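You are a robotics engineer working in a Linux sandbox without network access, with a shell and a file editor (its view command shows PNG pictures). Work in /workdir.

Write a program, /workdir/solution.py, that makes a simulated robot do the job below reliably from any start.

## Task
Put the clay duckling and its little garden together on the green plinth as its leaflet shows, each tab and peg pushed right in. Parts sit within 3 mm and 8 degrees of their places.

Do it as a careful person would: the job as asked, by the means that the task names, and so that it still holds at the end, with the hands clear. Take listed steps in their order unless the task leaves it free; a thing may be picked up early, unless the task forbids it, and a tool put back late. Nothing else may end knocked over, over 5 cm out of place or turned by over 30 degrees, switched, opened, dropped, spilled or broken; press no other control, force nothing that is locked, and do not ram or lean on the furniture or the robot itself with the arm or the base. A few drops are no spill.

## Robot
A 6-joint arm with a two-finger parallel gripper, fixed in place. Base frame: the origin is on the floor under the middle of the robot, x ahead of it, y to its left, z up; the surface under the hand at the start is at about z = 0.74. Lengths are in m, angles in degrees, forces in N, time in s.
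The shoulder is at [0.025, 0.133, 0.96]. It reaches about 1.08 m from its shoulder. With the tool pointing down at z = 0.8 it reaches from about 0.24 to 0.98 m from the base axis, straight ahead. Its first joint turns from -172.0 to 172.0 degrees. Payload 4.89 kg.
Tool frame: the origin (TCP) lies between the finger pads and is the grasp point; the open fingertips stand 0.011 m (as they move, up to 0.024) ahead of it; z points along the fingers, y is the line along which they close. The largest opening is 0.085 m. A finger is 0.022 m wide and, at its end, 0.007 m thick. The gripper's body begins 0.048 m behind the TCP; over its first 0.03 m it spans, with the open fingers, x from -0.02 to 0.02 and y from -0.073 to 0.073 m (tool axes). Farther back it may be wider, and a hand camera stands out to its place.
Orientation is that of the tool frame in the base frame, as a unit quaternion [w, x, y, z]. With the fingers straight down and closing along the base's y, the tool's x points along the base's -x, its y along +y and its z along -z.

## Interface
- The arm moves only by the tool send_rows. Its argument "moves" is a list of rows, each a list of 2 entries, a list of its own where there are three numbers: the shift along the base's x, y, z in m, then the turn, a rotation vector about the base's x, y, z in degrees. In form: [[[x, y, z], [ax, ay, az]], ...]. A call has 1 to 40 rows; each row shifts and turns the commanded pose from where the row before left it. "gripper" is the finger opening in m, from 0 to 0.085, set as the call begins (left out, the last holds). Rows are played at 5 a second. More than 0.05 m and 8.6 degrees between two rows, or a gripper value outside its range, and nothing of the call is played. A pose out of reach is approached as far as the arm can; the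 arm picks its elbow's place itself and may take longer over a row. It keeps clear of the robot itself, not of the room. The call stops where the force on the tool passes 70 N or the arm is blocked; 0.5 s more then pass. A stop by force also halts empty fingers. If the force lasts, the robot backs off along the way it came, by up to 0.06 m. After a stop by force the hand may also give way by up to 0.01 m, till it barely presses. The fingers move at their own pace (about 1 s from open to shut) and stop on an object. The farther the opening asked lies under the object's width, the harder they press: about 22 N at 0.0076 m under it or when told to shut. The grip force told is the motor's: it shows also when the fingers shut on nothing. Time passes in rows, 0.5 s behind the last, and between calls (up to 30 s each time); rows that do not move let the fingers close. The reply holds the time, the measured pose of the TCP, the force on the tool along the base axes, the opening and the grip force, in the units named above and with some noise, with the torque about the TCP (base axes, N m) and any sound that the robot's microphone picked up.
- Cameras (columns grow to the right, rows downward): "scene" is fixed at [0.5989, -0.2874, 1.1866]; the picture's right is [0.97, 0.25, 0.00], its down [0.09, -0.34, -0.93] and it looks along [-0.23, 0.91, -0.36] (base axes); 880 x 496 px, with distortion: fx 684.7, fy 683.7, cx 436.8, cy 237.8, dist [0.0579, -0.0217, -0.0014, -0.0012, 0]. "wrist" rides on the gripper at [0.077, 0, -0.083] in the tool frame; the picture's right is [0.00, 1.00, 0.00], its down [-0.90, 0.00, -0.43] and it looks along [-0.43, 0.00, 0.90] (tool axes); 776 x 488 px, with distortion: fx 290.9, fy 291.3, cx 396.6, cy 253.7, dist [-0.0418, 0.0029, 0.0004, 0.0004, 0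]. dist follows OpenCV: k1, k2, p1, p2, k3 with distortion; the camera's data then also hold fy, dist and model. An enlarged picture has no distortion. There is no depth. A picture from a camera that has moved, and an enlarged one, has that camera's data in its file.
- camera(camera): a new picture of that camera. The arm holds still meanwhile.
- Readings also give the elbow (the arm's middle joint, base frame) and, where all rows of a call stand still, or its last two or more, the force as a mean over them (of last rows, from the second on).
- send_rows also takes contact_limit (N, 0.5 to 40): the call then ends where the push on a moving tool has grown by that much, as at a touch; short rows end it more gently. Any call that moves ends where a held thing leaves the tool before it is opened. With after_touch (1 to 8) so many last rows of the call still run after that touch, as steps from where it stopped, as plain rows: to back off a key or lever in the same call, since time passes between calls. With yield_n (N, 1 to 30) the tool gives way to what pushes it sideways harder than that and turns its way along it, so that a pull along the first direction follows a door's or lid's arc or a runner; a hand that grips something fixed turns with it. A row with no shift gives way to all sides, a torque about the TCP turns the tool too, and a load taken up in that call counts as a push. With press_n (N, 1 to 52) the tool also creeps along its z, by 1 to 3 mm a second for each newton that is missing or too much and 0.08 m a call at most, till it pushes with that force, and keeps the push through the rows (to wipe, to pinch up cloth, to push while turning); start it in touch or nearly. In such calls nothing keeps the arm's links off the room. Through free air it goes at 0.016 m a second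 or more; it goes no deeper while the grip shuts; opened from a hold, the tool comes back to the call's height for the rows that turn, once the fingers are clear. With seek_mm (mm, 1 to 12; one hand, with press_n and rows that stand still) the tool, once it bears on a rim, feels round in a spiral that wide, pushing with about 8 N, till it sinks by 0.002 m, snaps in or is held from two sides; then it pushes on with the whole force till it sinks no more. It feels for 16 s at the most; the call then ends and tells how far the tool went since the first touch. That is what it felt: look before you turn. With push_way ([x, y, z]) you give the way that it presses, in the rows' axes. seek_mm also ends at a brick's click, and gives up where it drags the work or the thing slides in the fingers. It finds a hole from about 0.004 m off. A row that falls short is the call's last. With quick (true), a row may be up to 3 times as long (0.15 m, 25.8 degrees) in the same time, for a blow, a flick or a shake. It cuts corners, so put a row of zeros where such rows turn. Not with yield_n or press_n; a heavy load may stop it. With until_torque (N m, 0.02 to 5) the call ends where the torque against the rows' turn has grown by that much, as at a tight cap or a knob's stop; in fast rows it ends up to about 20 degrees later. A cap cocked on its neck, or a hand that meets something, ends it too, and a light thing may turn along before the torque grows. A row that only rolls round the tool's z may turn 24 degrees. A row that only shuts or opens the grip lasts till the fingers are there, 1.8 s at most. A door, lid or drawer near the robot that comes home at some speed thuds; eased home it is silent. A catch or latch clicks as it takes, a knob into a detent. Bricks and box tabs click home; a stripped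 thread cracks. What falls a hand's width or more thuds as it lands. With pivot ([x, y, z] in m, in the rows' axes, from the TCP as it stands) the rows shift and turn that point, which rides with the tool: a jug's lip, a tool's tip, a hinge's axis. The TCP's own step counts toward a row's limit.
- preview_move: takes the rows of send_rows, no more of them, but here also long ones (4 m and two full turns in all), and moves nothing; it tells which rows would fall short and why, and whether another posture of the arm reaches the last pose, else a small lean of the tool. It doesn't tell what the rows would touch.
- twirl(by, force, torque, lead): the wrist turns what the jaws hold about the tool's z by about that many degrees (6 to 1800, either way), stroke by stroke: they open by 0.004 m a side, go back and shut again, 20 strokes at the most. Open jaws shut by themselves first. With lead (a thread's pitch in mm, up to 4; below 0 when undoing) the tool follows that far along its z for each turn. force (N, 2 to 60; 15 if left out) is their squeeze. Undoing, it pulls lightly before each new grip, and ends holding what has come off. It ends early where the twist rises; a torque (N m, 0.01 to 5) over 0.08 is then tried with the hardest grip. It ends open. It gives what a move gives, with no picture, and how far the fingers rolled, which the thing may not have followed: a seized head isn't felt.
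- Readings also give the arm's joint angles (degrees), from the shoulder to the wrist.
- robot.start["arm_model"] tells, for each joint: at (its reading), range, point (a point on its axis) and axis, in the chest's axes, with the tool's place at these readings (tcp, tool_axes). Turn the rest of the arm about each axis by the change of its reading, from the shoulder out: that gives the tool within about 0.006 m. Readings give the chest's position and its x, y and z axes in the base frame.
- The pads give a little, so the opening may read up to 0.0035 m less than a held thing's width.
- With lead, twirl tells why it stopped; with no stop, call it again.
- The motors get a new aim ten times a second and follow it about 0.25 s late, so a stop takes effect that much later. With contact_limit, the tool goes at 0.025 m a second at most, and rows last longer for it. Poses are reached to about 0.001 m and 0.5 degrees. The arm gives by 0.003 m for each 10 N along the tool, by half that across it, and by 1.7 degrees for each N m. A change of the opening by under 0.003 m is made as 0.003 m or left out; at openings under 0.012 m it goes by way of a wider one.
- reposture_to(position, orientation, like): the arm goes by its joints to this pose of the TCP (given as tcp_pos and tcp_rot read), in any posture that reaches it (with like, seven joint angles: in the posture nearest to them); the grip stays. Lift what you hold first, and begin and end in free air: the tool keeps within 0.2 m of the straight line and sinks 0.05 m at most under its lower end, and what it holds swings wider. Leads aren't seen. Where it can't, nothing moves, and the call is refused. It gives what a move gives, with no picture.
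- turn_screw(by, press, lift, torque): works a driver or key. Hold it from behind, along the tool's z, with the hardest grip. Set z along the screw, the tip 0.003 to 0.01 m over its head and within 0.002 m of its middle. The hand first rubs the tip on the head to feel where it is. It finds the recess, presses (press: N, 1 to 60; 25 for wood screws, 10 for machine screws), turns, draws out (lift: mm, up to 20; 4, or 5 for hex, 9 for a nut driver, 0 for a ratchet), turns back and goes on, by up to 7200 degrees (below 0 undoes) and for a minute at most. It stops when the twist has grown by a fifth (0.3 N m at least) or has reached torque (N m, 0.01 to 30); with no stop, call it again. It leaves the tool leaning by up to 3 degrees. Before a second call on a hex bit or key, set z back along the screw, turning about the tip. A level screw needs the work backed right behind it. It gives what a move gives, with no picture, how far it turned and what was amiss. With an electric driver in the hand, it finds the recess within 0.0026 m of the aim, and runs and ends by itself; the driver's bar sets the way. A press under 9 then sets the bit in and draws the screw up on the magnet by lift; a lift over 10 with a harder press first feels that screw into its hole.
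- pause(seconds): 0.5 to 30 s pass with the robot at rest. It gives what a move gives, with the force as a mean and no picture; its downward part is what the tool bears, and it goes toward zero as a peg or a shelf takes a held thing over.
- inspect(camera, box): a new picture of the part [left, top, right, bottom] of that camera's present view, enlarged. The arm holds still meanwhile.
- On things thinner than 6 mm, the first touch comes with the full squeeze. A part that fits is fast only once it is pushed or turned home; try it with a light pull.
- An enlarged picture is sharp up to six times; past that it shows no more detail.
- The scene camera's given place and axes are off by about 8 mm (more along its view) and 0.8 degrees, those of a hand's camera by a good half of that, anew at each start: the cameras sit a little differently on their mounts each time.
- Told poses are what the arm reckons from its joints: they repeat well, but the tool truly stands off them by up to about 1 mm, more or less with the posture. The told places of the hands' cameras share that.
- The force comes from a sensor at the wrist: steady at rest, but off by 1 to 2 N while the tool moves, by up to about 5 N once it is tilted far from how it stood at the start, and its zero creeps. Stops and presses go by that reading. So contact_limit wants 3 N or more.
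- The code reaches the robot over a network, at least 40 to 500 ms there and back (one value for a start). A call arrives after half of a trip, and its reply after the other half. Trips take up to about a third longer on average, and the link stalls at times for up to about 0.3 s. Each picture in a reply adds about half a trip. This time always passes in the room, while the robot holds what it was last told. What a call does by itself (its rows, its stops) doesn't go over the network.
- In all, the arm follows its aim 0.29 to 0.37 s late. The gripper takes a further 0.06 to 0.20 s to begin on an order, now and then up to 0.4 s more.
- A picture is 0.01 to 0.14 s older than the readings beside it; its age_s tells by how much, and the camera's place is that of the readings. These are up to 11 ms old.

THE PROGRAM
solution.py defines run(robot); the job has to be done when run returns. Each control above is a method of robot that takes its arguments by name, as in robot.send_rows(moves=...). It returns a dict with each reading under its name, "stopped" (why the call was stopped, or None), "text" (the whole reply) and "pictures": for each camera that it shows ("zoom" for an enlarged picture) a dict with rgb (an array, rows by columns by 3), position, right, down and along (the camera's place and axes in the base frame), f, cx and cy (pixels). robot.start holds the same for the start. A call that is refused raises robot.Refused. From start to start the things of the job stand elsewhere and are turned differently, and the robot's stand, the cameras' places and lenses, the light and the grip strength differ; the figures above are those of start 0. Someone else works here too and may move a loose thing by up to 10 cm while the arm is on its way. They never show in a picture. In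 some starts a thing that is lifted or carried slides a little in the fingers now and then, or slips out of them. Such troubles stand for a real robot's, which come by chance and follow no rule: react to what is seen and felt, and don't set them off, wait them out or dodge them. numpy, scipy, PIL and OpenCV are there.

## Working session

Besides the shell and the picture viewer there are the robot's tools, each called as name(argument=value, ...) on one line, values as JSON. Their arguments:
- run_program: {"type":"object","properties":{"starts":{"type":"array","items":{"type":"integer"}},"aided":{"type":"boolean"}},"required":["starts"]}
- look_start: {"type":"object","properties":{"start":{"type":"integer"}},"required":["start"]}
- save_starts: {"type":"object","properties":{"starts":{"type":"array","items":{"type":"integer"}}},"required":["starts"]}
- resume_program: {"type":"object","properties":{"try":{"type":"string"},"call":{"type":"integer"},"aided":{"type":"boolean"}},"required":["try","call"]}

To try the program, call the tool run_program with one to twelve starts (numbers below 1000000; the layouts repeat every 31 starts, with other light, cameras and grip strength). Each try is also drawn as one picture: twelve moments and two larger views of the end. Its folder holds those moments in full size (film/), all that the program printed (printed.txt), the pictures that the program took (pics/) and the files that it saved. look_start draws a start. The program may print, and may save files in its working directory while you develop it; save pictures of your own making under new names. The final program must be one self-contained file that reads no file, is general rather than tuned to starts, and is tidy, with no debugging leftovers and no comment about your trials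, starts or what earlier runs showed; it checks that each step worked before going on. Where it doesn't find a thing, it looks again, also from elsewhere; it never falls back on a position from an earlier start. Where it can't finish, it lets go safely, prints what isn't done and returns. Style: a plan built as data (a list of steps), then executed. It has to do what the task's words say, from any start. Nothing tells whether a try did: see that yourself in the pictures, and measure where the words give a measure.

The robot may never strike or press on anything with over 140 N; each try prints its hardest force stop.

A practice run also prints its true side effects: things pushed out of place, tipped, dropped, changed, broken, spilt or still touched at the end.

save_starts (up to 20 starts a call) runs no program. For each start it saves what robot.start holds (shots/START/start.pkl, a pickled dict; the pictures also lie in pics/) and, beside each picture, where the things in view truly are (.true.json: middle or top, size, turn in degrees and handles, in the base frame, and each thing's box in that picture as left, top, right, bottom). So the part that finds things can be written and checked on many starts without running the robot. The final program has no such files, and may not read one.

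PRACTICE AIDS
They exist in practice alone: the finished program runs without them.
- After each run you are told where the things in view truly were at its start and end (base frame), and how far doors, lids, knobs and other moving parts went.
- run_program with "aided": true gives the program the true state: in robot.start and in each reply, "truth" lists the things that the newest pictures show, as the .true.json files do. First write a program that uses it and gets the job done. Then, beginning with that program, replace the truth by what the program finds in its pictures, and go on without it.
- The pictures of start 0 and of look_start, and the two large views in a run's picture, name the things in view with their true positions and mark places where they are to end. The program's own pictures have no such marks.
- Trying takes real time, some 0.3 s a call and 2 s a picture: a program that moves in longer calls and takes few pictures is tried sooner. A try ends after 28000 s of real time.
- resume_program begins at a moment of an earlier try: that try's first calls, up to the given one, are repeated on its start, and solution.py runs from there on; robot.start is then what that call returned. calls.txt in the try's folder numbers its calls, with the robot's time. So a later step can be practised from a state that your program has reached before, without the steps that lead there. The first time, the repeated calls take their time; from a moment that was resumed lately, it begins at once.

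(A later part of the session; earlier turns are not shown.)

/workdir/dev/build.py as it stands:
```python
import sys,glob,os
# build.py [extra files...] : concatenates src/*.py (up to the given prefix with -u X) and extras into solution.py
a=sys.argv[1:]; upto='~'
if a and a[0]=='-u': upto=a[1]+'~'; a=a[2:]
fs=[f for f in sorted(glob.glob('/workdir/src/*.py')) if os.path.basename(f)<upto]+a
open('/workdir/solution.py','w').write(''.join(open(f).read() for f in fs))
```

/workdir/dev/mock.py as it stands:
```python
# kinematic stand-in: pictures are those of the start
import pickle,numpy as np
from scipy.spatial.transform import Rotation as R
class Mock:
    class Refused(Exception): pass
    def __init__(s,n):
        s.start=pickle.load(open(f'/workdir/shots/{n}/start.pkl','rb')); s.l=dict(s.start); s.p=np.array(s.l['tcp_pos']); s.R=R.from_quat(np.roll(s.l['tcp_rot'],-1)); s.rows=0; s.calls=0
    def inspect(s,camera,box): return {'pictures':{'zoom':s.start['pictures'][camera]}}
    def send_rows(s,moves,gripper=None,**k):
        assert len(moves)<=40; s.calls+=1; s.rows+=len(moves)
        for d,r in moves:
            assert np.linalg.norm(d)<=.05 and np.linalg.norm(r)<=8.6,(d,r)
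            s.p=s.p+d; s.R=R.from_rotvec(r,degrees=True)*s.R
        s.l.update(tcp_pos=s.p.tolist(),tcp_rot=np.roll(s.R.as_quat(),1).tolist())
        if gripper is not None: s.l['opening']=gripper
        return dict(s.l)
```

```bash
cd /workdir && sed -n 260,470p src/k_build.py
```

```text
        if retreat is not None or self.held is not None:
            self.arm.line(self.arm.aim if retreat is None else retreat, 0.005)
        if self.held is not None and self.arm.opening < max(self.grasp.width - SQUEEZE, 0) + MM:
            self.held, self.outdated = None, True
        if self.outdated:
            self.survey()
        if self.held is not None:
            self.lay_down(step if self.see_hold() else None)


# ---------------------------------------------------------------- building

class Builder(Handler):
    """Carries out steps: finds the part, takes it, grips it anew if need be, sets it in and checks its seat."""
    ATTEMPTS = 24
    FUMBLES = [np.eye(4), *[shift(way * MM) for way in (1.6 * Y, -1.6 * Y, 2 * X, -2 * X)], turn(Z, 7), turn(Z, -7)]
    ASKEW = 14

    def seat_error(self, step, thing):
        """How far the part stands out of its seat, how far beside it (m), and by what angle it is turned."""
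        seat = self.goals(step)[0]
        x, y, z = apply(inv(seat), thing.middle) - apply(min(step.part.turns, key=lambda S: turn_between(
            seat @ S, thing.pose)), step.part.shape.middle)
        return z, np.hypot(x, y), step.part.turn_between(thing.pose, seat)

    def seated(self, step, thing):
        out, beside, turned = self.seat_error(step, thing)
        return thing.score > 0.35 and abs(out) < 2.3 * MM and beside < 3 * MM and turned < self.ASKEW

    def sight(self, point):
        """Views of a point on the model from both cameras, with the plinth's pose brought up to date."""
        lower = 0.65 * point + 0.35 * apply(self.plinth.pose, 22 * MM * Z)
        views = [self.picture('wrist', point, 0.06), self.picture('scene', lower, 0.09)]
        if not self.follow(self.plinth, views):
            self.outdated = True
            raise Setback('the plinth is not where it was')
        return views

    def compare(self, step, thing, views):
        """Fits a part and its host together."""
        host = self.host(step)
        fit([thing, host], [(1.5, 6, 6), (0.5, 0.05, 0.3) if host is self.plinth else (1, 0.5, 3)], views,
            (2, 1.5, 1, 0.7, 0.6))

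    def sits(self, step, thing, views):
        """Whether the views, or else two more from near, show the part in its seat."""
        noted = inv(self.plinth.pose) @ thing.pose
        self.compare(step, thing, views)
        if not self.seated(step, thing):
            views = self.examine(thing)
            thing.pose = self.plinth.pose @ noted
            self.compare(step, thing, views)
        return self.seated(step, thing)

    def before_hole(self, step, distance, fumble=np.eye(4)):
        """The tool's pose that holds the part so far before its hole."""
        attitude = self.carried().pose
        goal = min(self.goals(step), key=lambda goal: turn_between(goal, attitude))
        if step.part.round:
            goal = pose((align(attitude[:3, 2], goal[:3, 2]) @ attitude)[:3, :3], goal[:3, 3])
        return goal @ fumble @ shift((step.depth + distance) * Z) @ inv(self.hold)

    def seating(self, step):
        """How the part, as it sits in the hand, gets to its seat, or so near that it slides home."""
        grasp = self.as_held(self.goals(step) @ shift(2 * MM * Z), 0, step.depth - 2 * MM)
        if not grasp:
            raise Setback(f'the {step.part.name} cannot be set in as it is held')
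        return grasp

    def line_up(self, step):
        """Brings the held part before its hole, looking at both from above and twice from near."""
        grasp = self.seating(step)
        approach = inv(self.plinth.pose) @ grasp.goal @ shift((step.depth + 0.02) * Z) @ grasp.pose
        above = np.array([shift(height * Z) @ self.plinth.pose @ approach for height in (0.06, 0.03, 0)])
        self.go(above[np.minimum(self.obstacles().gap(above, self.width, held=self.held_beads()), 8 * MM).argmax()])
        self.sight(apply(grasp.goal, step.depth * Z))
        self.go(self.plinth.pose @ approach)
        self.retreat = self.arm.aim
        for distance in (5 * MM, 2 * MM):
            views = self.sight(self.carried().pose[:3, 3])
            if not self.see_hold(views):
                raise Setback(f'the {step.part.name} has turned in the fingers')
            self.compare(step, self.held, views)
            self.note_hold()
            self.seating(step)
            self.arm.line(self.before_hole(step, distance), 0.004, contact_limit=4)

    def way_in(self, step):
        """The direction of the step's hole, and how hard to push along it without shoving the plinth (N)."""
        inward = -self.goals(step)[0][:3, 2]
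        return inward, 7 if inward[2] < -0.9 else 3.2

    def enter(self, step):
        """Feels the held part into the mouth of its hole; if it meets the rim, it is tried a little to each side."""
        (inward, push), way = self.way_in(step), min(step.depth + 2 * MM, 9.5 * MM)
        self.arm.tare = self.arm.force
        for fumble in self.FUMBLES:
            if fumble is not self.FUMBLES[0]:
                self.arm.line(self.before_hole(step, 2 * MM, fumble))
            gone = self.arm.feel(inward, way, push)
            if gone > way - 2.2 * MM:
                return
            self.arm.move_by(-(gone + 2 * MM) * inward)
        raise Setback(f'the {step.part.name} does not go in')

    def press_home(self, step):
        def way_left():
            return self.seat_error(step, self.carried())[0]

        inward, push = self.way_in(step)
        if way_left() > 15 * MM:
            self.arm.move_by((way_left() - 4 * MM) * inward, 0.005, touching=True, contact_limit=push)
        self.arm.feel(inward, way_left() + 4 * MM, push)
        if way_left() > min(6 * MM, step.depth / 2):
            raise Setback(f'the {step.part.name} does not go right in')

    def attempt(self, step):
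        """Makes one move toward the step's end; gives the part once it sits."""
        wanted = self.find(step.part, self.goals(step)[0][:3, 3])
        if self.seated(step, wanted):
            return wanted
        thing, grasp, stroke = self.choose(wanted, step)
        if stroke:
            return self.rake(thing, *stroke)
        out, beside, turned = self.seat_error(step, thing)
        in_hole = thing is wanted and out < step.depth - 2 * MM and beside < 5 * MM
        self.take(thing, grasp)
        outward, way = -self.way_in(step)[0], step.depth - out + 6 * MM
        if in_hole:
            self.retreat = shift(way * outward) @ self.arm.aim
        if not in_hole or turned > self.ASKEW:
            if in_hole:
                self.arm.feel(outward, way, 12)
            self.lift()
            if np.linalg.norm((grasp.goal - self.goals(step)[0])[:3, 3]) > 0.02:
                self.detours += thing is wanted
                return self.lay_down(step)
            if thing.part.blind:
                self.read_socket()
            self.line_up(step)
            self.enter(step)
        self.press_home(step)
        self.let_go()
        if not self.sits(step, thing, self.sight(thing.middle)):
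            raise Setback(f'the {step.part.name} does not sit right')
        return thing

    def carry_out(self, step):
        """Tries a step till its part sits; tells whether it does."""
        self.setbacks, self.detours, self.spurned = 0, 0, []
        for _ in range(self.ATTEMPTS):
            try:
                self.regain(step)
                self.grasp = None
                thing = self.attempt(step)
            except (Setback, self.robot.Refused) as setback:
                print(f'{step.name}: {setback}')
                self.setbacks, self.detours = self.setbacks + 1, 0
                self.spurned += [self.grasp.pose] if self.grasp else []
                continue
            if thing is not None:
                self.loose.remove(thing)
                self.done[step.name] = thing
                return True
        return False

    def review(self):
        """Looks the model over from all sides; a part that has come loose counts as not set in."""
        views = []
        for _ in range(4):
            views.append(self.view_from_near(self.plinth.middle, 0.27, 0.1, 36, views, self.plinth))
        self.follow(self.plinth, views)
        for step in reversed(PLAN):
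            threaded = step.depth > 20 * MM
            if not threaded and not self.sits(step, self.done[step.name], views):
                print(f'{step.name}: it has come loose')
                self.loose.append(self.done.pop(step.name))

    def withdraw(self):
        """Lays down what the hand holds and takes it up and away from the model."""
        self.outdated = False
        self.regain()
        if self.mat is not None:
            self.view_from_near(apply(self.mat.pose, self.HUB), 0.36, tilt=0)

    def persist(self, action):
        """Does what isn't a step, with a few tries."""
        for _ in range(3):
            try:
                return action()
            except (Setback, self.robot.Refused) as setback:
                print(setback)
                self.setbacks += 1

    def open_steps(self):
        return [step for step in PLAN if step.name not in self.done]

    def build(self):
        """Carries out the open steps in their order; tells whether all worked."""
        return all(self.carry_out(step) for step in self.open_steps())


def run(robot):
    builder = Builder(robot)
    if builder.build():
        builder.persist(builder.review)
        builder.build()
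    builder.persist(builder.withdraw)
    missing = [step.name for step in builder.open_steps()]
    print(f"Not done: {', '.join(missing)}." if missing else 'The duckling and its garden are built.')
```

```bash
cd /workdir && python3 dev/build.py dev/harness.py dev/main.py && cat dev/cfg.py && df -h . | tail -1 && du -sh runs && free -m && cp -r src old/src_017
```

```text
/dev/vda        252G  9.5G   72G  12% /
7.9G	runs
               total        used        free      shared  buff/cache   available
Mem:            3984         337        3088          13         797        3647
Swap:              0           0           0
```

run_program(starts=[1,2,3,4,5,6,7,9,10,12,13,14], aided=true)

```text
start 1: the program ran to its end; ended at 1639 s after 867 calls; force stops 0; side effects: none; picture: runs/017_start1/film.png
truly, at the start (base frame, m): green plinth middle [0.453, -0.554, 0.802], turned -136.0 degrees; duckling foot middle [0.543, -0.453, 0.748], turned -61.0 degrees; duckling foot middle [0.301, -0.431, 0.748], turned -35.0 degrees; clay toadstool middle [0.78, -0.313, 0.762], turned -23.0 degrees; clay tulip middle [0.415, -0.382, 0.747], turned -38.0 degrees; egg ornament middle [0.849, -0.433, 0.76], turned 83.0 degrees; duckling body middle [0.605, -0.576, 0.763], turned 134.0 degrees; duckling wing middle [0.659, -0.209, 0.746], turned -144.0 degrees; duckling wing middle [0.479, -0.27, 0.746], turned -100.0 degrees; duckling tail middle [0.348, -0.451, 0.746], turned 142.0 degrees; bow collar middle [0.484, -0.704, 0.745], turned -36.0 degrees; duckling head middle [0.415, -0.755, 0.758], turned 147.0 degrees; duckling beak middle [0.849, -0.511, 0.745], turned 89.0 degrees; duckling hat middle [0.317, -0.612, 0.751], turned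 149.0 degrees; hat bobble middle [0.67, -0.599, 0.752], turned 23.0 degrees; carousel bunny middle [0.202, -0.729, 0.786], turned -135.0 degrees
truly, at the end (base frame, m): green plinth middle [0.453, -0.554, 0.802], turned -136.0 degrees; duckling foot middle [0.421, -0.546, 0.762], turned -120.0 degrees; duckling foot middle [0.446, -0.521, 0.762], turned -152.0 degrees; clay toadstool middle [0.473, -0.494, 0.773], turned -144.0 degrees; clay tulip middle [0.441, -0.624, 0.778], turned -102.0 degrees; egg ornament middle [0.393, -0.572, 0.77], turned 165.0 degrees; duckling body middle [0.46, -0.561, 0.785], turned -140.0 degrees; duckling wing middle [0.485, -0.54, 0.801], turned 133.0 degrees; duckling wing middle [0.435, -0.582, 0.801], turned -49.0 degrees; duckling tail middle [0.478, -0.582, 0.802], turned 40.0 degrees; bow collar middle [0.459, -0.559, 0.813], turned -136.0 degrees; duckling head middle [0.46, -0.561, 0.836], turned -136.0 degrees; duckling beak middle [0.443, -0.544, 0.836], turned -136.0 degrees; duckling hat middle [0.46, -0.561, 0.865], turned 44.0 degrees; hat bobble middle [0.46, -0.561, 0.881], turned -92.0 degrees; carousel bunny middle [0.202, -0.729, 0.786], turned -135.0 degrees

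start 2: the program ran to its end; ended at 1755 s after 919 calls; force stops 0; side effects: none; picture: runs/017_start2/film.png
truly, at the start (base frame, m): green plinth middle [0.519, 0.617, 0.802], turned -43.0 degrees; duckling foot middle [0.127, 0.668, 0.748], turned -178.0 degrees; duckling foot middle [0.405, 0.966, 0.748], turned -73.0 degrees; clay toadstool middle [0.302, 0.897, 0.762], turned -176.0 degrees; clay tulip middle [0.2, 0.527, 0.747], turned 138.0 degrees; egg ornament middle [0.37, 0.568, 0.76], turned 13.0 degrees; duckling body middle [0.644, 0.423, 0.763], turned -30.0 degrees; duckling wing middle [0.28, 0.839, 0.747], turned 141.0 degrees; duckling wing middle [0.224, 0.802, 0.746], turned 125.0 degrees; duckling tail middle [0.627, 0.527, 0.746], turned -139.0 degrees; bow collar middle [0.468, 0.467, 0.745], turned 90.0 degrees; duckling head middle [0.706, 0.554, 0.758], turned -114.0 degrees; duckling beak middle [0.296, 0.672, 0.745], turned -9.0 degrees; duckling hat middle [0.503, 0.391, 0.751], turned 57.0 degrees; hat bobble middle [0.471, 0.852, 0.752], turned 14.0 degrees; slotted drying block middle [0.333, 0.744, 0.75], turned -45.0 degrees
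truly, at the end (base frame, m): green plinth middle [0.519, 0.617, 0.802], turned -43.0 degrees; duckling foot middle [0.512, 0.585, 0.762], turned -27.0 degrees; duckling foot middle [0.487, 0.608, 0.762], turned -59.0 degrees; clay toadstool middle [0.458, 0.633, 0.773], turned -141.0 degrees; clay tulip middle [0.59, 0.608, 0.778], turned 6.0 degrees; egg ornament middle [0.539, 0.557, 0.77], turned -138.0 degrees; duckling body middle [0.526, 0.624, 0.785], turned -45.0 degrees; duckling wing middle [0.549, 0.601, 0.801], turned 45.0 degrees; duckling wing middle [0.504, 0.648, 0.801], turned -136.0 degrees; duckling tail middle [0.546, 0.644, 0.802], turned 135.0 degrees; bow collar middle [0.524, 0.623, 0.813], turned -43.0 degrees; duckling head middle [0.526, 0.624, 0.836], turned -43.0 degrees; duckling beak middle [0.509, 0.606, 0.836], turned -43.0 degrees; duckling hat middle [0.526, 0.624, 0.865], turned -44.0 degrees; hat bobble middle [0.526, 0.624, 0.881], turned 71.0 degrees; slotted drying block middle [0.333, 0.744, 0.75], turned -45.0 degrees

start 3: the program ran to its end; ended at 1431 s after 757 calls; force stops 0; side effects: none; picture: runs/017_start3/film.png
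truly, at the start (base frame, m): green plinth middle [0.45, 0.634, 0.802], turned -45.0 degrees; duckling foot middle [0.116, 0.72, 0.748], turned -148.0 degrees; duckling foot middle [0.207, 0.865, 0.748], turned 82.0 degrees; clay toadstool middle [0.168, 0.596, 0.762], turned 68.0 degrees; clay tulip middle [0.413, 0.738, 0.747], turned -98.0 degrees; egg ornament middle [0.547, 0.567, 0.76], turned 53.0 degrees; duckling body middle [0.572, 0.488, 0.763], turned 44.0 degrees; duckling wing middle [0.366, 0.48, 0.747], turned -114.0 degrees; duckling wing middle [0.23, 0.517, 0.746], turned -152.0 degrees; duckling tail middle [0.286, 0.598, 0.746], turned 89.0 degrees; bow collar middle [0.283, 0.436, 0.745], turned -73.0 degrees; duckling head middle [0.492, 0.461, 0.758], turned -168.0 degrees; duckling beak middle [0.361, 0.698, 0.745], turned 142.0 degrees; duckling hat middle [0.504, 0.73, 0.751], turned -10.0 degrees; hat bobble middle [0.314, 0.965, 0.752], turned -26.0 degrees; carousel bunny middle [0.623, 0.308, 0.786], turned -45.0 degrees
truly, at the end (base frame, m): green plinth middle [0.45, 0.635, 0.802], turned -45.0 degrees; duckling foot middle [0.417, 0.627, 0.762], turned -61.0 degrees; duckling foot middle [0.443, 0.602, 0.762], turned -29.0 degrees; clay toadstool middle [0.39, 0.653, 0.773], turned -109.0 degrees; clay tulip middle [0.521, 0.623, 0.778], turned -146.0 degrees; egg ornament middle [0.469, 0.573, 0.77], turned 56.0 degrees; duckling body middle [0.457, 0.641, 0.785], turned -46.0 degrees; duckling wing middle [0.48, 0.618, 0.801], turned 44.0 degrees; duckling wing middle [0.435, 0.665, 0.801], turned -136.0 degrees; duckling tail middle [0.477, 0.66, 0.802], turned 134.0 degrees; bow collar middle [0.456, 0.64, 0.813],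 turned -45.0 degrees; duckling head middle [0.458, 0.642, 0.836], turned -45.0 degrees; duckling beak middle [0.44, 0.624, 0.836], turned -46.0 degrees; duckling hat middle [0.457, 0.641, 0.865], turned -45.0 degrees; hat bobble middle [0.457, 0.641, 0.881], turned 18.0 degrees; carousel bunny middle [0.623, 0.308, 0.786], turned -45.0 degrees

start 4: the program ran to its end; ended at 2649 s after 1334 calls; force stops 0; side effects: none; picture: runs/017_start4/film.png
truly, at the start (base frame, m): green plinth middle [0.521, 0.564, 0.802], turned -45.0 degrees; duckling foot middle [0.177, 0.707, 0.751], turned 120.0 degrees; duckling foot middle [0.224, 0.627, 0.748], turned 18.0 degrees; clay toadstool middle [0.426, 0.796, 0.762], turned 32.0 degrees; clay tulip middle [0.179, 0.744, 0.747], turned 108.0 degrees; egg ornament middle [0.506, 0.768, 0.76], turned 3.0 degrees; duckling body middle [0.628, 0.484, 0.763], turned -93.0 degrees; duckling wing middle [0.453, 0.877, 0.746], turned -107.0 degrees; duckling wing middle [0.262, 0.803, 0.746], turned 136.0 degrees; duckling tail middle [0.39, 0.468, 0.746], turned -47.0 degrees; bow collar middle [0.434, 0.438, 0.745], turned -57.0 degrees; duckling head middle [0.737, 0.44, 0.758], turned 4.0 degrees; duckling beak middle [0.471, 0.354, 0.745], turned 146.0 degrees; duckling hat middle [0.561, 0.306, 0.751], turned 140.0 degrees; hat bobble middle [0.676, 0.547, 0.752], turned 80.0 degrees; slotted drying block middle [0.334, 0.673, 0.75], turned -45.0 degrees
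truly, at the end (base frame, m): green plinth middle [0.521, 0.564, 0.802], turned -45.0 degrees; duckling foot middle [0.514, 0.531, 0.762], turned -29.0 degrees; duckling foot middle [0.489, 0.556, 0.762], turned -60.0 degrees; clay toadstool middle [0.46, 0.582, 0.773], turned -170.0 degrees; clay tulip middle [0.164, 0.74, 0.747], turned 136.0 degrees; egg ornament middle [0.506, 0.768, 0.76], turned 3.0 degrees; duckling body middle [0.628, 0.484, 0.763], turned -93.0 degrees; duckling wing middle [0.453, 0.877, 0.746], turned -107.0 degrees; duckling wing middle [0.262, 0.803, 0.746], turned 136.0 degrees; duckling tail middle [0.39, 0.468, 0.746], turned -47.0 degrees; bow collar middle [0.434, 0.438, 0.745], turned -57.0 degrees; duckling head middle [0.737, 0.44, 0.758], turned 4.0 degrees; duckling beak middle [0.471, 0.354, 0.745], turned 146.0 degrees; duckling hat middle [0.561, 0.306, 0.751], turned 140.0 degrees; hat bobble middle [0.676, 0.547, 0.752], turned 80.0 degrees; carousel bunny middle [0.693, 0.237, 0.786], turned -45.0 degrees

start 5: the program ran to its end; ended at 2374 s after 984 calls; force stops 0; side effects: none; picture: runs/017_start5/film.png
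truly, at the start (base frame, m): green plinth middle [0.524, 0.571, 0.802], turned -46.0 degrees; duckling foot middle [0.328, 0.504, 0.748], turned -137.0 degrees; duckling foot middle [0.403, 0.567, 0.748], turned 150.0 degrees; clay toadstool middle [0.285, 0.548, 0.762], turned -13.0 degrees; clay tulip middle [0.551, 0.688, 0.747], turned -162.0 degrees; egg ornament middle [0.136, 0.671, 0.76], turned 19.0 degrees; duckling body middle [0.38, 0.438, 0.763], turned 52.0 degrees; duckling wing middle [0.123, 0.697, 0.747], turned 118.0 degrees; duckling wing middle [0.403, 0.916, 0.747], turned 37.0 degrees; duckling tail middle [0.563, 0.366, 0.746], turned 37.0 degrees; bow collar middle [0.489, 0.461, 0.745], turned -108.0 degrees; duckling head middle [0.701, 0.546, 0.758], turned -78.0 degrees; duckling beak middle [0.215, 0.678, 0.745], turned 39.0 degrees; duckling hat middle [0.728, 0.401, 0.751], turned -102.0 degrees; hat bobble middle [0.66, 0.472, 0.752], turned -164.0 degrees
truly, at the end (base frame, m): green plinth middle [0.524, 0.571, 0.802], turned -46.0 degrees; duckling foot middle [0.492, 0.564, 0.762], turned -61.0 degrees; duckling foot middle [0.516, 0.539, 0.762], turned -31.0 degrees; clay toadstool middle [0.464, 0.591, 0.773], turned -28.0 degrees; clay tulip middle [0.595, 0.559, 0.778], turned -107.0 degrees; egg ornament middle [0.542, 0.511, 0.77], turned 58.0 degrees; duckling body middle [0.531, 0.578, 0.785], turned -46.0 degrees; duckling wing middle [0.119, 0.696, 0.746], turned 140.0 degrees; duckling wing middle [0.554, 0.555, 0.801], turned 44.0 degrees; duckling tail middle [0.551, 0.598, 0.802], turned 134.0 degrees; bow collar middle [0.489, 0.461, 0.745], turned -108.0 degrees; duckling head middle [0.701, 0.546,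 0.758], turned -78.0 degrees; duckling beak middle [0.215, 0.678, 0.745], turned 39.0 degrees; duckling hat middle [0.728, 0.401, 0.751], turned -102.0 degrees; hat bobble middle [0.596, 0.469, 0.751], turned -53.0 degrees; carousel bunny middle [0.693, 0.237, 0.786], turned -45.0 degrees

start 6: the program ran to its end; ended at 1763 s after 894 calls; force stops 0; side effects: none; picture: runs/017_start6/film.png
truly, at the start (base frame, m): green plinth middle [0.471, 0.585, 0.802], turned -68.0 degrees; duckling foot middle [0.175, 0.773, 0.751], turned 3.0 degrees; duckling foot middle [0.283, 0.548, 0.748], turned -100.0 degrees; clay toadstool middle [0.315, 0.503, 0.762], turned -138.0 degrees; clay tulip middle [0.241, 0.482, 0.747], turned -113.0 degrees; egg ornament middle [0.357, 0.53, 0.76], turned 82.0 degrees; duckling body middle [0.392, 0.478, 0.763], turned 145.0 degrees; duckling wing middle [0.143, 0.498, 0.746], turned -96.0 degrees; duckling wing middle [0.347, 0.941, 0.746], turned 32.0 degrees; duckling tail middle [0.095, 0.612, 0.746], turned 18.0 degrees; bow collar middle [0.52, 0.365, 0.745], turned 63.0 degrees; duckling head middle [0.607, 0.457, 0.758], turned -142.0 degrees; duckling beak middle [0.531, 0.462, 0.745], turned -28.0 degrees; duckling hat middle [0.31, 0.434, 0.751], turned 135.0 degrees; hat bobble middle [0.239, 0.823, 0.752], turned -24.0 degrees; slotted drying block middle [0.263, 0.673, 0.75], turned -45.0 degrees
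truly, at the end (base frame, m): green plinth middle [0.471, 0.585, 0.802], turned -68.0 degrees; duckling foot middle [0.438, 0.591, 0.762], turned -84.0 degrees; duckling foot middle [0.451, 0.558, 0.762], turned -52.0 degrees; clay toadstool middle [0.422, 0.625, 0.773], turned -44.0 degrees; clay tulip middle [0.532, 0.548, 0.778], turned -121.0 degrees; egg ornament middle [0.464, 0.522, 0.77], turned 117.0 degrees; duckling body middle [0.48, 0.589, 0.785], turned -66.0 degrees; duckling wing middle [0.493, 0.559, 0.801], turned 24.0 degrees; duckling wing middle [0.467, 0.62, 0.802], turned -158.0 degrees; duckling tail middle [0.505, 0.601, 0.802], turned 114.0 degrees; bow collar middle [0.478, 0.588, 0.813], turned -68.0 degrees; duckling head middle [0.48, 0.59, 0.836], turned -67.0 degrees; duckling beak middle [0.457, 0.58, 0.836], turned -67.0 degrees; duckling hat middle [0.48, 0.589, 0.865], turned 115.0 degrees; hat bobble middle [0.48, 0.589, 0.881], turned -61.0 degrees; carousel bunny middle [0.623, 0.237, 0.786], turned -45.0 degrees

start 7: the program ran to its end; ended at 760 s after 361 calls; force stops 0; side effects: duck tail is still touched; picture: runs/017_start7/film.png
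truly, at the start (base frame, m): green plinth middle [0.562, 0.525, 0.802], turned -44.0 degrees; duckling foot middle [0.276, 0.532, 0.748], turned -11.0 degrees; duckling foot middle [0.529, 0.738, 0.748], turned -55.0 degrees; clay toadstool middle [0.572, 0.674, 0.762], turned 58.0 degrees; clay tulip middle [0.344, 0.807, 0.747], turned 22.0 degrees; egg ornament middle [0.441, 0.691, 0.754], turned 21.0 degrees; duckling body middle [0.657, 0.358, 0.763], turned -149.0 degrees; duckling wing middle [0.528, 0.866, 0.746], turned -17.0 degrees; duckling wing middle [0.439, 0.87, 0.746], turned 176.0 degrees; duckling tail middle [0.17, 0.615, 0.746], turned 108.0 degrees; bow collar middle [0.482, 0.24, 0.745], turned 10.0 degrees; duckling head middle [0.458, 0.388, 0.758], turned 158.0 degrees; duckling beak middle [0.654, 0.618, 0.745], turned -84.0 degrees; duckling hat middle [0.711, 0.447, 0.751], turned -33.0 degrees; hat bobble middle [0.518, 0.447, 0.752], turned 169.0 degrees; slotted drying block middle [0.369, 0.638, 0.75], turned -45.0 degrees
truly, at the end (base frame, m): green plinth middle [0.562, 0.525, 0.802], turned -45.0 degrees; duckling foot middle [0.555, 0.493, 0.762], turned -30.0 degrees; duckling foot middle [0.53, 0.517, 0.762], turned -60.0 degrees; clay toadstool middle [0.502, 0.543, 0.773], turned -168.0 degrees; clay tulip middle [0.633, 0.515, 0.778], turned -90.0 degrees; egg ornament middle [0.581, 0.465, 0.77], turned 160.0 degrees; duckling body middle [0.57, 0.533, 0.785], turned -44.0 degrees; duckling wing middle [0.528, 0.866, 0.746], turned -17.0 degrees; duckling wing middle [0.439, 0.87, 0.746], turned 176.0 degrees; duckling tail middle [0.17, 0.615, 0.777], turned 108.0 degrees; bow collar middle [0.482, 0.24, 0.745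], turned 10.0 degrees; duckling head middle [0.458, 0.388, 0.758], turned 158.0 degrees; duckling beak middle [0.654, 0.618, 0.745], turned -84.0 degrees; duckling hat middle [0.711, 0.447, 0.751], turned -33.0 degrees; hat bobble middle [0.518, 0.447, 0.752], turned 169.0 degrees; slotted drying block middle [0.369, 0.638, 0.75], turned -45.0 degrees
  r = _umath_linalg.det(a, signature=signature)

start 9: the program ran to its end; ended at 1601 s after 802 calls; force stops 0; side effects: none; picture: runs/017_start9/film.png
truly, at the start (base frame, m): green plinth middle [0.454, 0.565, 0.802], turned -44.0 degrees; duckling foot middle [0.26, 0.763, 0.748], turned -51.0 degrees; duckling foot middle [0.514, 0.672, 0.748], turned -117.0 degrees; clay toadstool middle [0.222, 0.804, 0.762], turned 83.0 degrees; clay tulip middle [0.469, 0.727, 0.747], turned -101.0 degrees; egg ornament middle [0.436, 0.67, 0.751], turned -116.0 degrees; duckling body middle [0.527, 0.359, 0.763], turned 167.0 degrees; duckling wing middle [0.5, 0.709, 0.746], turned -41.0 degrees; duckling wing middle [0.386, 0.48, 0.747], turned -174.0 degrees; duckling tail middle [0.309, 0.364, 0.746], turned -80.0 degrees; bow collar middle [0.589, 0.536, 0.745], turned 134.0 degrees; duckling head middle [0.621, 0.442, 0.758], turned -128.0 degrees; duckling beak middle [0.235, 0.696, 0.745], turned -146.0 degrees; duckling hat middle [0.559, 0.62, 0.751], turned 117.0 degrees; hat bobble middle [0.385, 0.865, 0.752], turned -150.0 degrees; carousel bunny middle [0.623, 0.237, 0.786], turned -45.0 degrees
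truly, at the end (base frame, m): green plinth middle [0.454, 0.565, 0.802], turned -44.0 degrees; duckling foot middle [0.447, 0.532, 0.762], turned -28.0 degrees; duckling foot middle [0.421, 0.557, 0.762], turned -60.0 degrees; clay toadstool middle [0.393, 0.582, 0.773], turned -84.0 degrees; clay tulip middle [0.525, 0.554, 0.778], turned -130.0 degrees; egg ornament middle [0.473, 0.504, 0.77], turned 90.0 degrees; duckling body middle [0.461, 0.572, 0.785], turned -45.0 degrees; duckling wing middle [0.438, 0.595, 0.801], turned 45.0 degrees; duckling wing middle [0.484, 0.549, 0.801], turned 45.0 degrees; duckling tail middle [0.48, 0.591, 0.802], turned 135.0 degrees; bow collar middle [0.459, 0.57, 0.813], turned -45.0 degrees; duckling head middle [0.461, 0.572, 0.836], turned -45.0 degrees; duckling beak middle [0.444, 0.554, 0.836], turned -44.0 degrees; duckling hat middle [0.46, 0.572, 0.865], turned 136.0 degrees; hat bobble middle [0.458, 0.57, 0.885], turned -66.0 degrees; carousel bunny middle [0.623, 0.237, 0.786], turned -45.0 degrees

start 10: the program ran to its end; ended at 1652 s after 900 calls; force stops 0; side effects: none; picture: runs/017_start10/film.png
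truly, at the start (base frame, m): green plinth middle [0.529, 0.531, 0.802], turned -46.0 degrees; duckling foot middle [0.395, 0.524, 0.748], turned 106.0 degrees; duckling foot middle [0.581, 0.893, 0.748], turned 110.0 degrees; clay toadstool middle [0.254, 0.681, 0.762], turned -112.0 degrees; clay tulip middle [0.658, 0.484, 0.747], turned 155.0 degrees; egg ornament middle [0.702, 0.617, 0.76], turned -22.0 degrees; duckling body middle [0.745, 0.527, 0.763], turned -37.0 degrees; duckling wing middle [0.654, 0.579, 0.746], turned 3.0 degrees; duckling wing middle [0.603, 0.619, 0.746], turned 93.0 degrees; duckling tail middle [0.61, 0.702, 0.746], turned 86.0 degrees; bow collar middle [0.647, 0.332, 0.745], turned -6.0 degrees; duckling head middle [0.572, 0.29, 0.758], turned -177.0 degrees; duckling beak middle [0.337, 0.575, 0.745], turned -110.0 degrees; duckling hat middle [0.472, 0.396, 0.751], turned 107.0 degrees; hat bobble middle [0.581, 0.771, 0.752], turned 126.0 degrees
truly, at the end (base frame, m): green plinth middle [0.53, 0.531, 0.802], turned -47.0 degrees; duckling foot middle [0.497, 0.525, 0.762], turned -63.0 degrees; duckling foot middle [0.522, 0.499, 0.762], turned -32.0 degrees; clay toadstool middle [0.47, 0.552, 0.773], turned 14.0 degrees; clay tulip middle [0.601, 0.518, 0.778], turned -132.0 degrees; egg ornament middle [0.547, 0.47, 0.77], turned -13.0 degrees; duckling body middle [0.538, 0.538, 0.785], turned -47.0 degrees; duckling wing middle [0.56, 0.514, 0.801], turned 43.0 degrees; duckling wing middle [0.516, 0.562, 0.801], turned -137.0 degrees; duckling tail middle [0.558, 0.557, 0.802], turned 133.0 degrees; bow collar middle [0.536, 0.537, 0.813], turned -47.0 degrees; duckling head middle [0.538, 0.539, 0.836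], turned -47.0 degrees; duckling beak middle [0.519, 0.522, 0.836], turned -48.0 degrees; duckling hat middle [0.538, 0.538, 0.865], turned 134.0 degrees; hat bobble middle [0.537, 0.538, 0.881], turned -123.0 degrees; slotted drying block middle [0.404, 0.673, 0.75], turned -45.0 degrees

start 12: the program ran to its end; ended at 1720 s after 839 calls; force stops 0; side effects: none; picture: runs/017_start12/film.png
truly, at the start (base frame, m): green plinth middle [0.472, 0.559, 0.802], turned 117.0 degrees; duckling foot middle [0.29, 0.908, 0.748], turned 156.0 degrees; duckling foot middle [0.283, 0.5, 0.748], turned 108.0 degrees; clay toadstool middle [0.559, 0.758, 0.762], turned 88.0 degrees; clay tulip middle [0.143, 0.732, 0.747], turned -109.0 degrees; egg ornament middle [0.513, 0.706, 0.76], turned 39.0 degrees; duckling body middle [0.728, 0.461, 0.763], turned -120.0 degrees; duckling wing middle [0.331, 0.867, 0.747], turned 63.0 degrees; duckling wing middle [0.565, 0.654, 0.746], turned -61.0 degrees; duckling tail middle [0.238, 0.842, 0.746], turned 9.0 degrees; bow collar middle [0.602, 0.398, 0.745], turned 119.0 degrees; duckling head middle [0.63, 0.695, 0.758], turned -34.0 degrees; duckling beak middle [0.651, 0.601, 0.745], turned -84.0 degrees; duckling hat middle [0.457, 0.369, 0.751], turned 58.0 degrees; hat bobble middle [0.397, 0.933, 0.752], turned -110.0 degrees; slotted drying block middle [0.334, 0.744, 0.75], turned -45.0 degrees
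truly, at the end (base frame, m): green plinth middle [0.472, 0.559, 0.802], turned 117.0 degrees; duckling foot middle [0.489, 0.589, 0.762], turned 133.0 degrees; duckling foot middle [0.506, 0.557, 0.762], turned 101.0 degrees; clay toadstool middle [0.524, 0.523, 0.773], turned 139.0 degrees; clay tulip middle [0.408, 0.592, 0.778], turned -38.0 degrees; egg ornament middle [0.473, 0.623, 0.77], turned 110.0 degrees; duckling body middle [0.463, 0.555, 0.785], turned 117.0 degrees; duckling wing middle [0.478, 0.526, 0.801], turned -153.0 degrees; duckling wing middle [0.449, 0.584, 0.801], turned -153.0 degrees; duckling tail middle [0.439, 0.543, 0.802], turned -63.0 degrees; bow collar middle [0.466, 0.556, 0.813], turned 117.0 degrees; duckling head middle [0.463, 0.555, 0.836], turned 117.0 degrees; duckling beak middle [0.485, 0.566, 0.836], turned 117.0 degrees; duckling hat middle [0.463, 0.555, 0.865], turned 116.0 degrees; hat bobble middle [0.46, 0.553, 0.885], turned 114.0 degrees; slotted drying block middle [0.334, 0.744, 0.75], turned -45.0 degrees

start 13: the program ran to its end; ended at 1946 s after 1011 calls; force stops 0; side effects: none; picture: runs/017_start13/film.png
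truly, at the start (base frame, m): green plinth middle [0.455, -0.376, 0.802], turned 86.0 degrees; duckling foot middle [0.725, -0.335, 0.749], turned -149.0 degrees; duckling foot middle [0.513, -0.191, 0.748], turned 66.0 degrees; clay toadstool middle [0.907, -0.388, 0.762], turned 135.0 degrees; clay tulip middle [0.697, -0.478, 0.747], turned -149.0 degrees; egg ornament middle [0.588, -0.432, 0.76], turned 45.0 degrees; duckling body middle [0.509, -0.529, 0.763], turned 14.0 degrees; duckling wing middle [0.659, -0.127, 0.747], turned -96.0 degrees; duckling wing middle [0.798, -0.236, 0.746], turned -14.0 degrees; duckling tail middle [0.568, -0.195, 0.746], turned 64.0 degrees; bow collar middle [0.473, -0.672, 0.745], turned 5.0 degrees; duckling head middle [0.624, -0.487, 0.758], turned 105.0 degrees; duckling beak middle [0.758, -0.156, 0.745], turned 61.0 degrees; duckling hat middle [0.353, -0.571, 0.751], turned 57.0 degrees; hat bobble middle [0.601, -0.607, 0.752], turned -38.0 degrees; carousel bunny middle [0.237, -0.623, 0.786], turned -135.0 degrees
truly, at the end (base frame, m): green plinth middle [0.455, -0.376, 0.802], turned 86.0 degrees; duckling foot middle [0.485, -0.36, 0.762], turned 99.0 degrees; duckling foot middle [0.482, -0.395, 0.762], turned 70.0 degrees; clay toadstool middle [0.481, -0.434, 0.773], turned 161.0 degrees; clay tulip middle [0.417, -0.315, 0.778], turned -85.0 degrees; egg ornament middle [0.489, -0.322, 0.77], turned -93.0 degrees; duckling body middle [0.445, -0.375, 0.785], turned 85.0 degrees; duckling wing middle [0.448, -0.343, 0.801], turned 175.0 degrees; duckling wing middle [0.443, -0.407, 0.801], turned -2.0 degrees; duckling tail middle [0.417, -0.373, 0.802], turned -95.0 degrees; bow collar middle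 [0.448, -0.375, 0.813], turned 86.0 degrees; duckling head middle [0.445, -0.375, 0.836], turned 86.0 degrees; duckling beak middle [0.47, -0.377, 0.836], turned 86.0 degrees; duckling hat middle [0.445, -0.375, 0.865], turned -94.0 degrees; hat bobble middle [0.445, -0.376, 0.881], turned 60.0 degrees; carousel bunny middle [0.237, -0.623, 0.786], turned -135.0 degrees

start 14: the program ran to its end; ended at 1369 s after 768 calls; force stops 0; side effects: none; picture: runs/017_start14/film.png
truly, at the start (base frame, m): green plinth middle [0.545, 0.446, 0.802], turned -49.0 degrees; duckling foot middle [0.352, 0.488, 0.748], turned -3.0 degrees; duckling foot middle [0.463, 0.375, 0.748], turned -118.0 degrees; clay toadstool middle [0.196, 0.724, 0.762], turned -94.0 degrees; clay tulip middle [0.504, 0.608, 0.747], turned -155.0 degrees; egg ornament middle [0.368, 0.445, 0.76], turned 54.0 degrees; duckling body middle [0.349, 0.262, 0.763], turned 38.0 degrees; duckling wing middle [0.233, 0.361, 0.746], turned -60.0 degrees; duckling wing middle [0.258, 0.809, 0.746], turned -57.0 degrees; duckling tail middle [0.424, 0.797, 0.746], turned -68.0 degrees; bow collar middle [0.353, 0.365, 0.745], turned -27.0 degrees; duckling head middle [0.618, 0.3, 0.758], turned 168.0 degrees; duckling beak middle [0.461, 0.533, 0.745], turned -165.0 degrees; duckling hat middle [0.748, 0.409, 0.751], turned -120.0 degrees; hat bobble middle [0.142, 0.688, 0.752], turned -153.0 degrees; carousel bunny middle [0.623, 0.166, 0.786], turned -45.0 degrees
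truly, at the end (base frame, m): green plinth middle [0.545, 0.446, 0.802], turned -49.0 degrees; duckling foot middle [0.535, 0.413, 0.762], turned -32.0 degrees; duckling foot middle [0.512, 0.44, 0.762], turned -65.0 degrees; clay toadstool middle [0.486, 0.468, 0.773], turned -56.0 degrees; clay tulip middle [0.614, 0.43, 0.778], turned 170.0 degrees; egg ornament middle [0.56, 0.384, 0.77], turned -24.0 degrees; duckling body middle [0.553, 0.452, 0.785], turned -48.0 degrees; duckling wing middle [0.574, 0.428, 0.801], turned 42.0 degrees; duckling wing middle [0.531, 0.476, 0.801], turned -139.0 degrees; duckling tail middle [0.573, 0.471, 0.802], turned 132.0 degrees; bow collar middle [0.551, 0.451, 0.813], turned -49.0 degrees; duckling head middle [0.553, 0.453, 0.836], turned -49.0 degrees; duckling beak middle [0.533, 0.436, 0.836], turned -50.0 degrees; duckling hat middle [0.552, 0.452, 0.865], turned -49.0 degrees; hat bobble middle [0.552, 0.452, 0.881], turned -141.0 degrees; slotted drying block middle [0.263, 0.602, 0.75], turned -45.0 degrees
```

```bash
cd /workdir && for s in 1 2 3 4 5 6 7 9 10 12 13 14; do echo "== $s"; grep -E "PRINT|Traceback|Error|END" runs/017_start$s/log.txt | uniq -c | cut -c1-150 | head -30; done
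```

```text
== 1
      1 PRINT right foot: the arm was stopped (stopped in row 7: the held thing left the tool)
      2 PRINT right foot: the fingers missed the foot
      1 PRINT tail: no tail is to be seen
      3 PRINT left wing: the fingers missed the wing
      1 PRINT The duckling and its garden are built.
      1 END ok
== 2
      1 PRINT left foot: the arm was stopped (stopped in row 1: the held thing left the tool)
      2 PRINT left wing: the fingers missed the wing
      2 PRINT left wing: the arm was stopped (stopped in row 4: the held thing left the tool)
      1 PRINT left wing: the wing has turned in the fingers
      1 PRINT The duckling and its garden are built.
      1 END ok
== 3
      1 PRINT left wing: the wing has turned in the fingers
      1 PRINT head: the head is not where it was
      1 PRINT head: no head is to be seen
      1 PRINT beak: the fingers missed the beak
      1 PRINT The duckling and its garden are built.
      1 END ok
== 4
      1 PRINT right foot: the fingers missed the foot
      1 PRINT tulip: the fingers missed the tulip
      1 PRINT tulip: the arm was stopped (stopped in row 3: the held thing left the tool)
      1 PRINT Not done: tulip, egg, body, tail, right wing, left wing, collar, head, beak, hat, bobble.
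      1 END ok
== 5
     19 PRINT left wing: no wing is to be seen
      1 PRINT Not done: left wing, collar, head, beak, hat, bobble.
      1 END ok
== 6
      1 PRINT left foot: the arm was stopped (stopped in row 3: the held thing left the tool)
      4 PRINT left foot: the fingers missed the foot
      1 PRINT left wing: the arm was stopped (stopped in row 18: the held thing left the tool)
      1 PRINT The duckling and its garden are built.
      1 END ok
== 7
      1 Traceback (most recent call last):
      1     raise LinAlgError("SVD did not converge")
      1 numpy.linalg.LinAlgError: SVD did not converge
== 9
      1 PRINT egg: the fingers missed the egg
      3 PRINT left wing: the fingers missed the wing
      1 PRINT bobble: the bobble cannot be set in as it is held
      1 PRINT The duckling and its garden are built.
      1 END ok
== 10
      1 PRINT right foot: the fingers missed the foot
      1 PRINT right foot: no foot is to be seen
      1 PRINT body: the body is not where it was
      1 PRINT body: no body is to be seen
      1 PRINT The duckling and its garden are built.
      1 END ok
== 12
      5 PRINT left wing: the fingers missed the wing
      1 PRINT bobble: the bobble is not where it was
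      1 PRINT bobble: no bobble is to be seen
      1 PRINT bobble: the bobble cannot be set in as it is held
      1 PRINT The duckling and its garden are built.
      1 END ok
== 13
      3 PRINT right foot: the fingers missed the foot
      1 PRINT right foot: the arm was stopped (stopped in row 7: the held thing left the tool)
      1 PRINT right foot: no foot is to be seen
      2 PRINT right foot: the fingers missed the foot
      1 PRINT right foot: no foot is to be seen
      2 PRINT left wing: the fingers missed the wing
      1 PRINT left wing: the wing has turned in the fingers
      1 PRINT left wing: the wing cannot be set in as it is held
      1 PRINT The duckling and its garden are built.
      1 END ok
== 14
      1 PRINT The duckling and its garden are built.
      1 END ok
```

```bash
cd /workdir && tail -45 runs/017_start7/log.txt | cut -c1-220; cat dev/lg.py dev/show.py dev/rr.py
```

```text
#345 t728 compare (0.1s) body s0.66 t0.8 y-44.1 [e[ 0.9 -0.8  1.3] t0 y-44.0] | plinth s0.83 t0.1 y-44.5 [e[1.7 0.2 0.5] t0 y-45.0] err 0.3 0.2 0.8
#345 t728 == attempt tail
#349 t737 find (1.7s) tail s0.77 t75.3 y108.3 [e[0.6 0.5 0.8] t76 y108.0]
#349 t737 grasp_for (0.5s) tail cost 3.4 w15.0 lean 45>24 goal z0.793 t54 y[1. 0. 0.]
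#357 t754 feel (0.0s) gone 1.2/4.1: 0.0:0.1/0.6 0.8:0.2/1.1 1.2:2.0/0.9 1.2:2.3/0.8
#359 t757 take (0.1s) opening 14.4
#361 t759 see_hold (0.2s) True tail s0.57 t74.7 y108.5 [e[0.9 0.1 0.6] t76 y108.0] d[-0.41 -0.8   0.17] r[ 0.18 -0.49  0.12]
#361 t759 as_held (0.0s) cost 0.3
Traceback (most recent call last):
  File "solution.py", line 2119, in run
    _run(r)
    ~~~~^^^
  File "solution.py", line 2004, in run
    if builder.build():
       ~~~~~~~~~~~~~^^
  File "solution.py", line 1999, in build
    return all(self.carry_out(step) for step in self.open_steps())
  File "solution.py", line 1999, in <genexpr>
    return all(self.carry_out(step) for step in self.open_steps())
               ~~~~~~~~~~~~~~^^^^^^
  File "solution.py", line 1954, in carry_out
    thing = self.attempt(step)
  File "solution.py", line 1939, in attempt
    self.line_up(step)
    ~~~~~~~~~~~~^^^^^^
  File "solution.py", line 1874, in line_up
    self.go(above[np.minimum(self.obstacles().gap(above, self.width, held=self.held_beads()), 8 * MM).argmax()])
    ~~~~~~~^^^^^^^^^^^^^^^^^^^^^^^^^^^^^^^^^^^^^^^^^^^^^^^^^^^^^^^^^^^^^^^^^^^^^^^^^^^^^^^^^^^^^^^^^^^^^^^^^^^^^
  File "solution.py", line 1149, in go
    path = route(self.arm.aim, T, self.obstacles(), apply(self.mat.pose, self.HUB), widest, self.held_beads())
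  File "solution.py", line 1017, in route
    path = straight(A, first, 0.025) + swung(first, second) + [second] + straight(second, B, 0.025)
                                       ~~~~~^^^^^^^^^^^^^^^
  File "solution.py", line 995, in swung
    turning = Rotation.from_matrix(fine[1:, :3, :3] @ fine[:-1, :3, :3].swapaxes(1, 2)).magnitude()
              ~~~~~~~~~~~~~~~~~~~~^^^^^^^^^^^^^^^^^^^^^^^^^^^^^^^^^^^^^^^^^^^^^^^^^^^^^
  File "scipy/spatial/transform/_rotation.pyx", line 1159, in scipy.spatial.transform._rotation.Rotation.from_matrix
numpy.linalg.LinAlgError: SVD did not converge

time 759.3 wall {'inspect': 191.71068263053894, 'send_rows': 1063.0043549537659} cpu 151.036714732 rss 204
# lg.py RUN[,RUN] step-regex [line-regex] [width] [max attempts]
import sys,re
w=int(sys.argv[4]) if len(sys.argv)>4 else 210; mx=int(sys.argv[5]) if len(sys.argv)>5 else 99
for d in sys.argv[1].split(','):
    on=False; k=0; print('-----',d)
    for l in open(f'/workdir/runs/{d}/log.txt'):
        if '== attempt' in l:
            on=bool(re.search(sys.argv[2],l.split('attempt')[1])); k+=on
        if on and k<=mx and re.search(sys.argv[3] if len(sys.argv)>3 and sys.argv[3] else r'^(?!.*(as_held|follow))',l):
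            l=re.sub(r' \(\d+\.\ds\)| t\d+(?= )| sd\[.*|; the commanded.*','',l.rstrip()); l=re.sub(r'\s+',' ',l).replace('[ ','[').replace(' ]',']'); print(l[:w])
# show.py RUN a b : calls a..b of a run, pictures to /tmp/a.png
import sys; sys.path.insert(0,'/workdir/dev')
from tools import *
import numpy as np,cv2
d,a,b=sys.argv[1],int(sys.argv[2]),int(sys.argv[3]); n=0; ims=[]; first=True
for r in records(d):
    if r[0]=='state' and first and isinstance(r[2],tuple): n=r[2][0]
    if r[0] in('start','state'): continue
    n+=1; first=False
    if a<=n<=b:
        x=r[2]
        if r[0]=='inspect':
            im=np.ascontiguousarray(x['pictures']['zoom']['rgb'][:,:,::-1]); im=((im/255)**.7*255).astype(np.uint8); cv2.putText(im,str(n),(5,25),0,.9,(0,255,255),2); ims.append(im)
        elif '-q' not in sys.argv:
            m=np.array(r[1]['moves']); print(n,x['t'],len(m),(m[:,0].sum(0)*1000).round(1),{k:v for k,v in r[1].items() if k!='moves'},'pos',x['tcp_pos'],'F',x.get('mean force',x['force']),'T',x['wrist_torque'],'op',x['opening'],x['finger_force'],x['stopped'] or '',[l for l in x['text'].split('\n') if 'sound' in l or 'hear' in l] or '')
if ims: montage(ims,'/tmp/a.png',2 if len(ims)<5 else 3,(776,488) if len(ims)<5 else (620,390))
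# offline access to a recorded run: R=Run('012_start0'); w=R.at(n) builder with the state of the last checkpoint <= n, arm as at call n; R.view(w,n)
import sys,time,json; sys.path.insert(0,'/workdir/dev')
from tools import *
import mock
g=loadall(); globals().update(g); np.set_printoptions(precision=2,suppress=True,linewidth=200)
_m=open('/workdir/dev/main.py').read(); exec(_m[_m.index('_P = '):_m.index('def vs_truth')])
class Run:
    def __init__(s,d,pics=True):
        s.calls={}; s.states=[]; n=0; first=True
        for r in records(d):
            if r[0]=='start': s.start=r[2]; continue
            if r[0]=='state':
                s.states.append((r[2][0],r[1],r[2][1]))
                if first: n=r[2][0]
                continue
            n+=1; first=False
            if not pics: r[2].pop('pictures',None)
            s.calls[n]=r
    def at(s,n):
        m=mock.Mock(0); m.start=s.start; w=Builder(m); undump(w,([x for x in s.states if x[0]<=n] or s.states[:1])[-1][2]); s.arm(w,n); return w
    def arm(s,w,n):
        k=[k for k in s.calls if k<=n and 'tcp_pos' in s.calls[k][2]]
        if k: w.arm.read(s.calls[max(k)][2]); w.arm.aim=w.arm.pose
    def view(s,w,n):
        s.arm(w,n); cam=s.calls[n][1]['camera']; keep=w.robot.__dict__.get('inspect'); w.robot.inspect=lambda **k:s.calls[n][2]
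        return w.picture(cam)
    def truth(s,n): return s.calls[n][2].get('truth')
```

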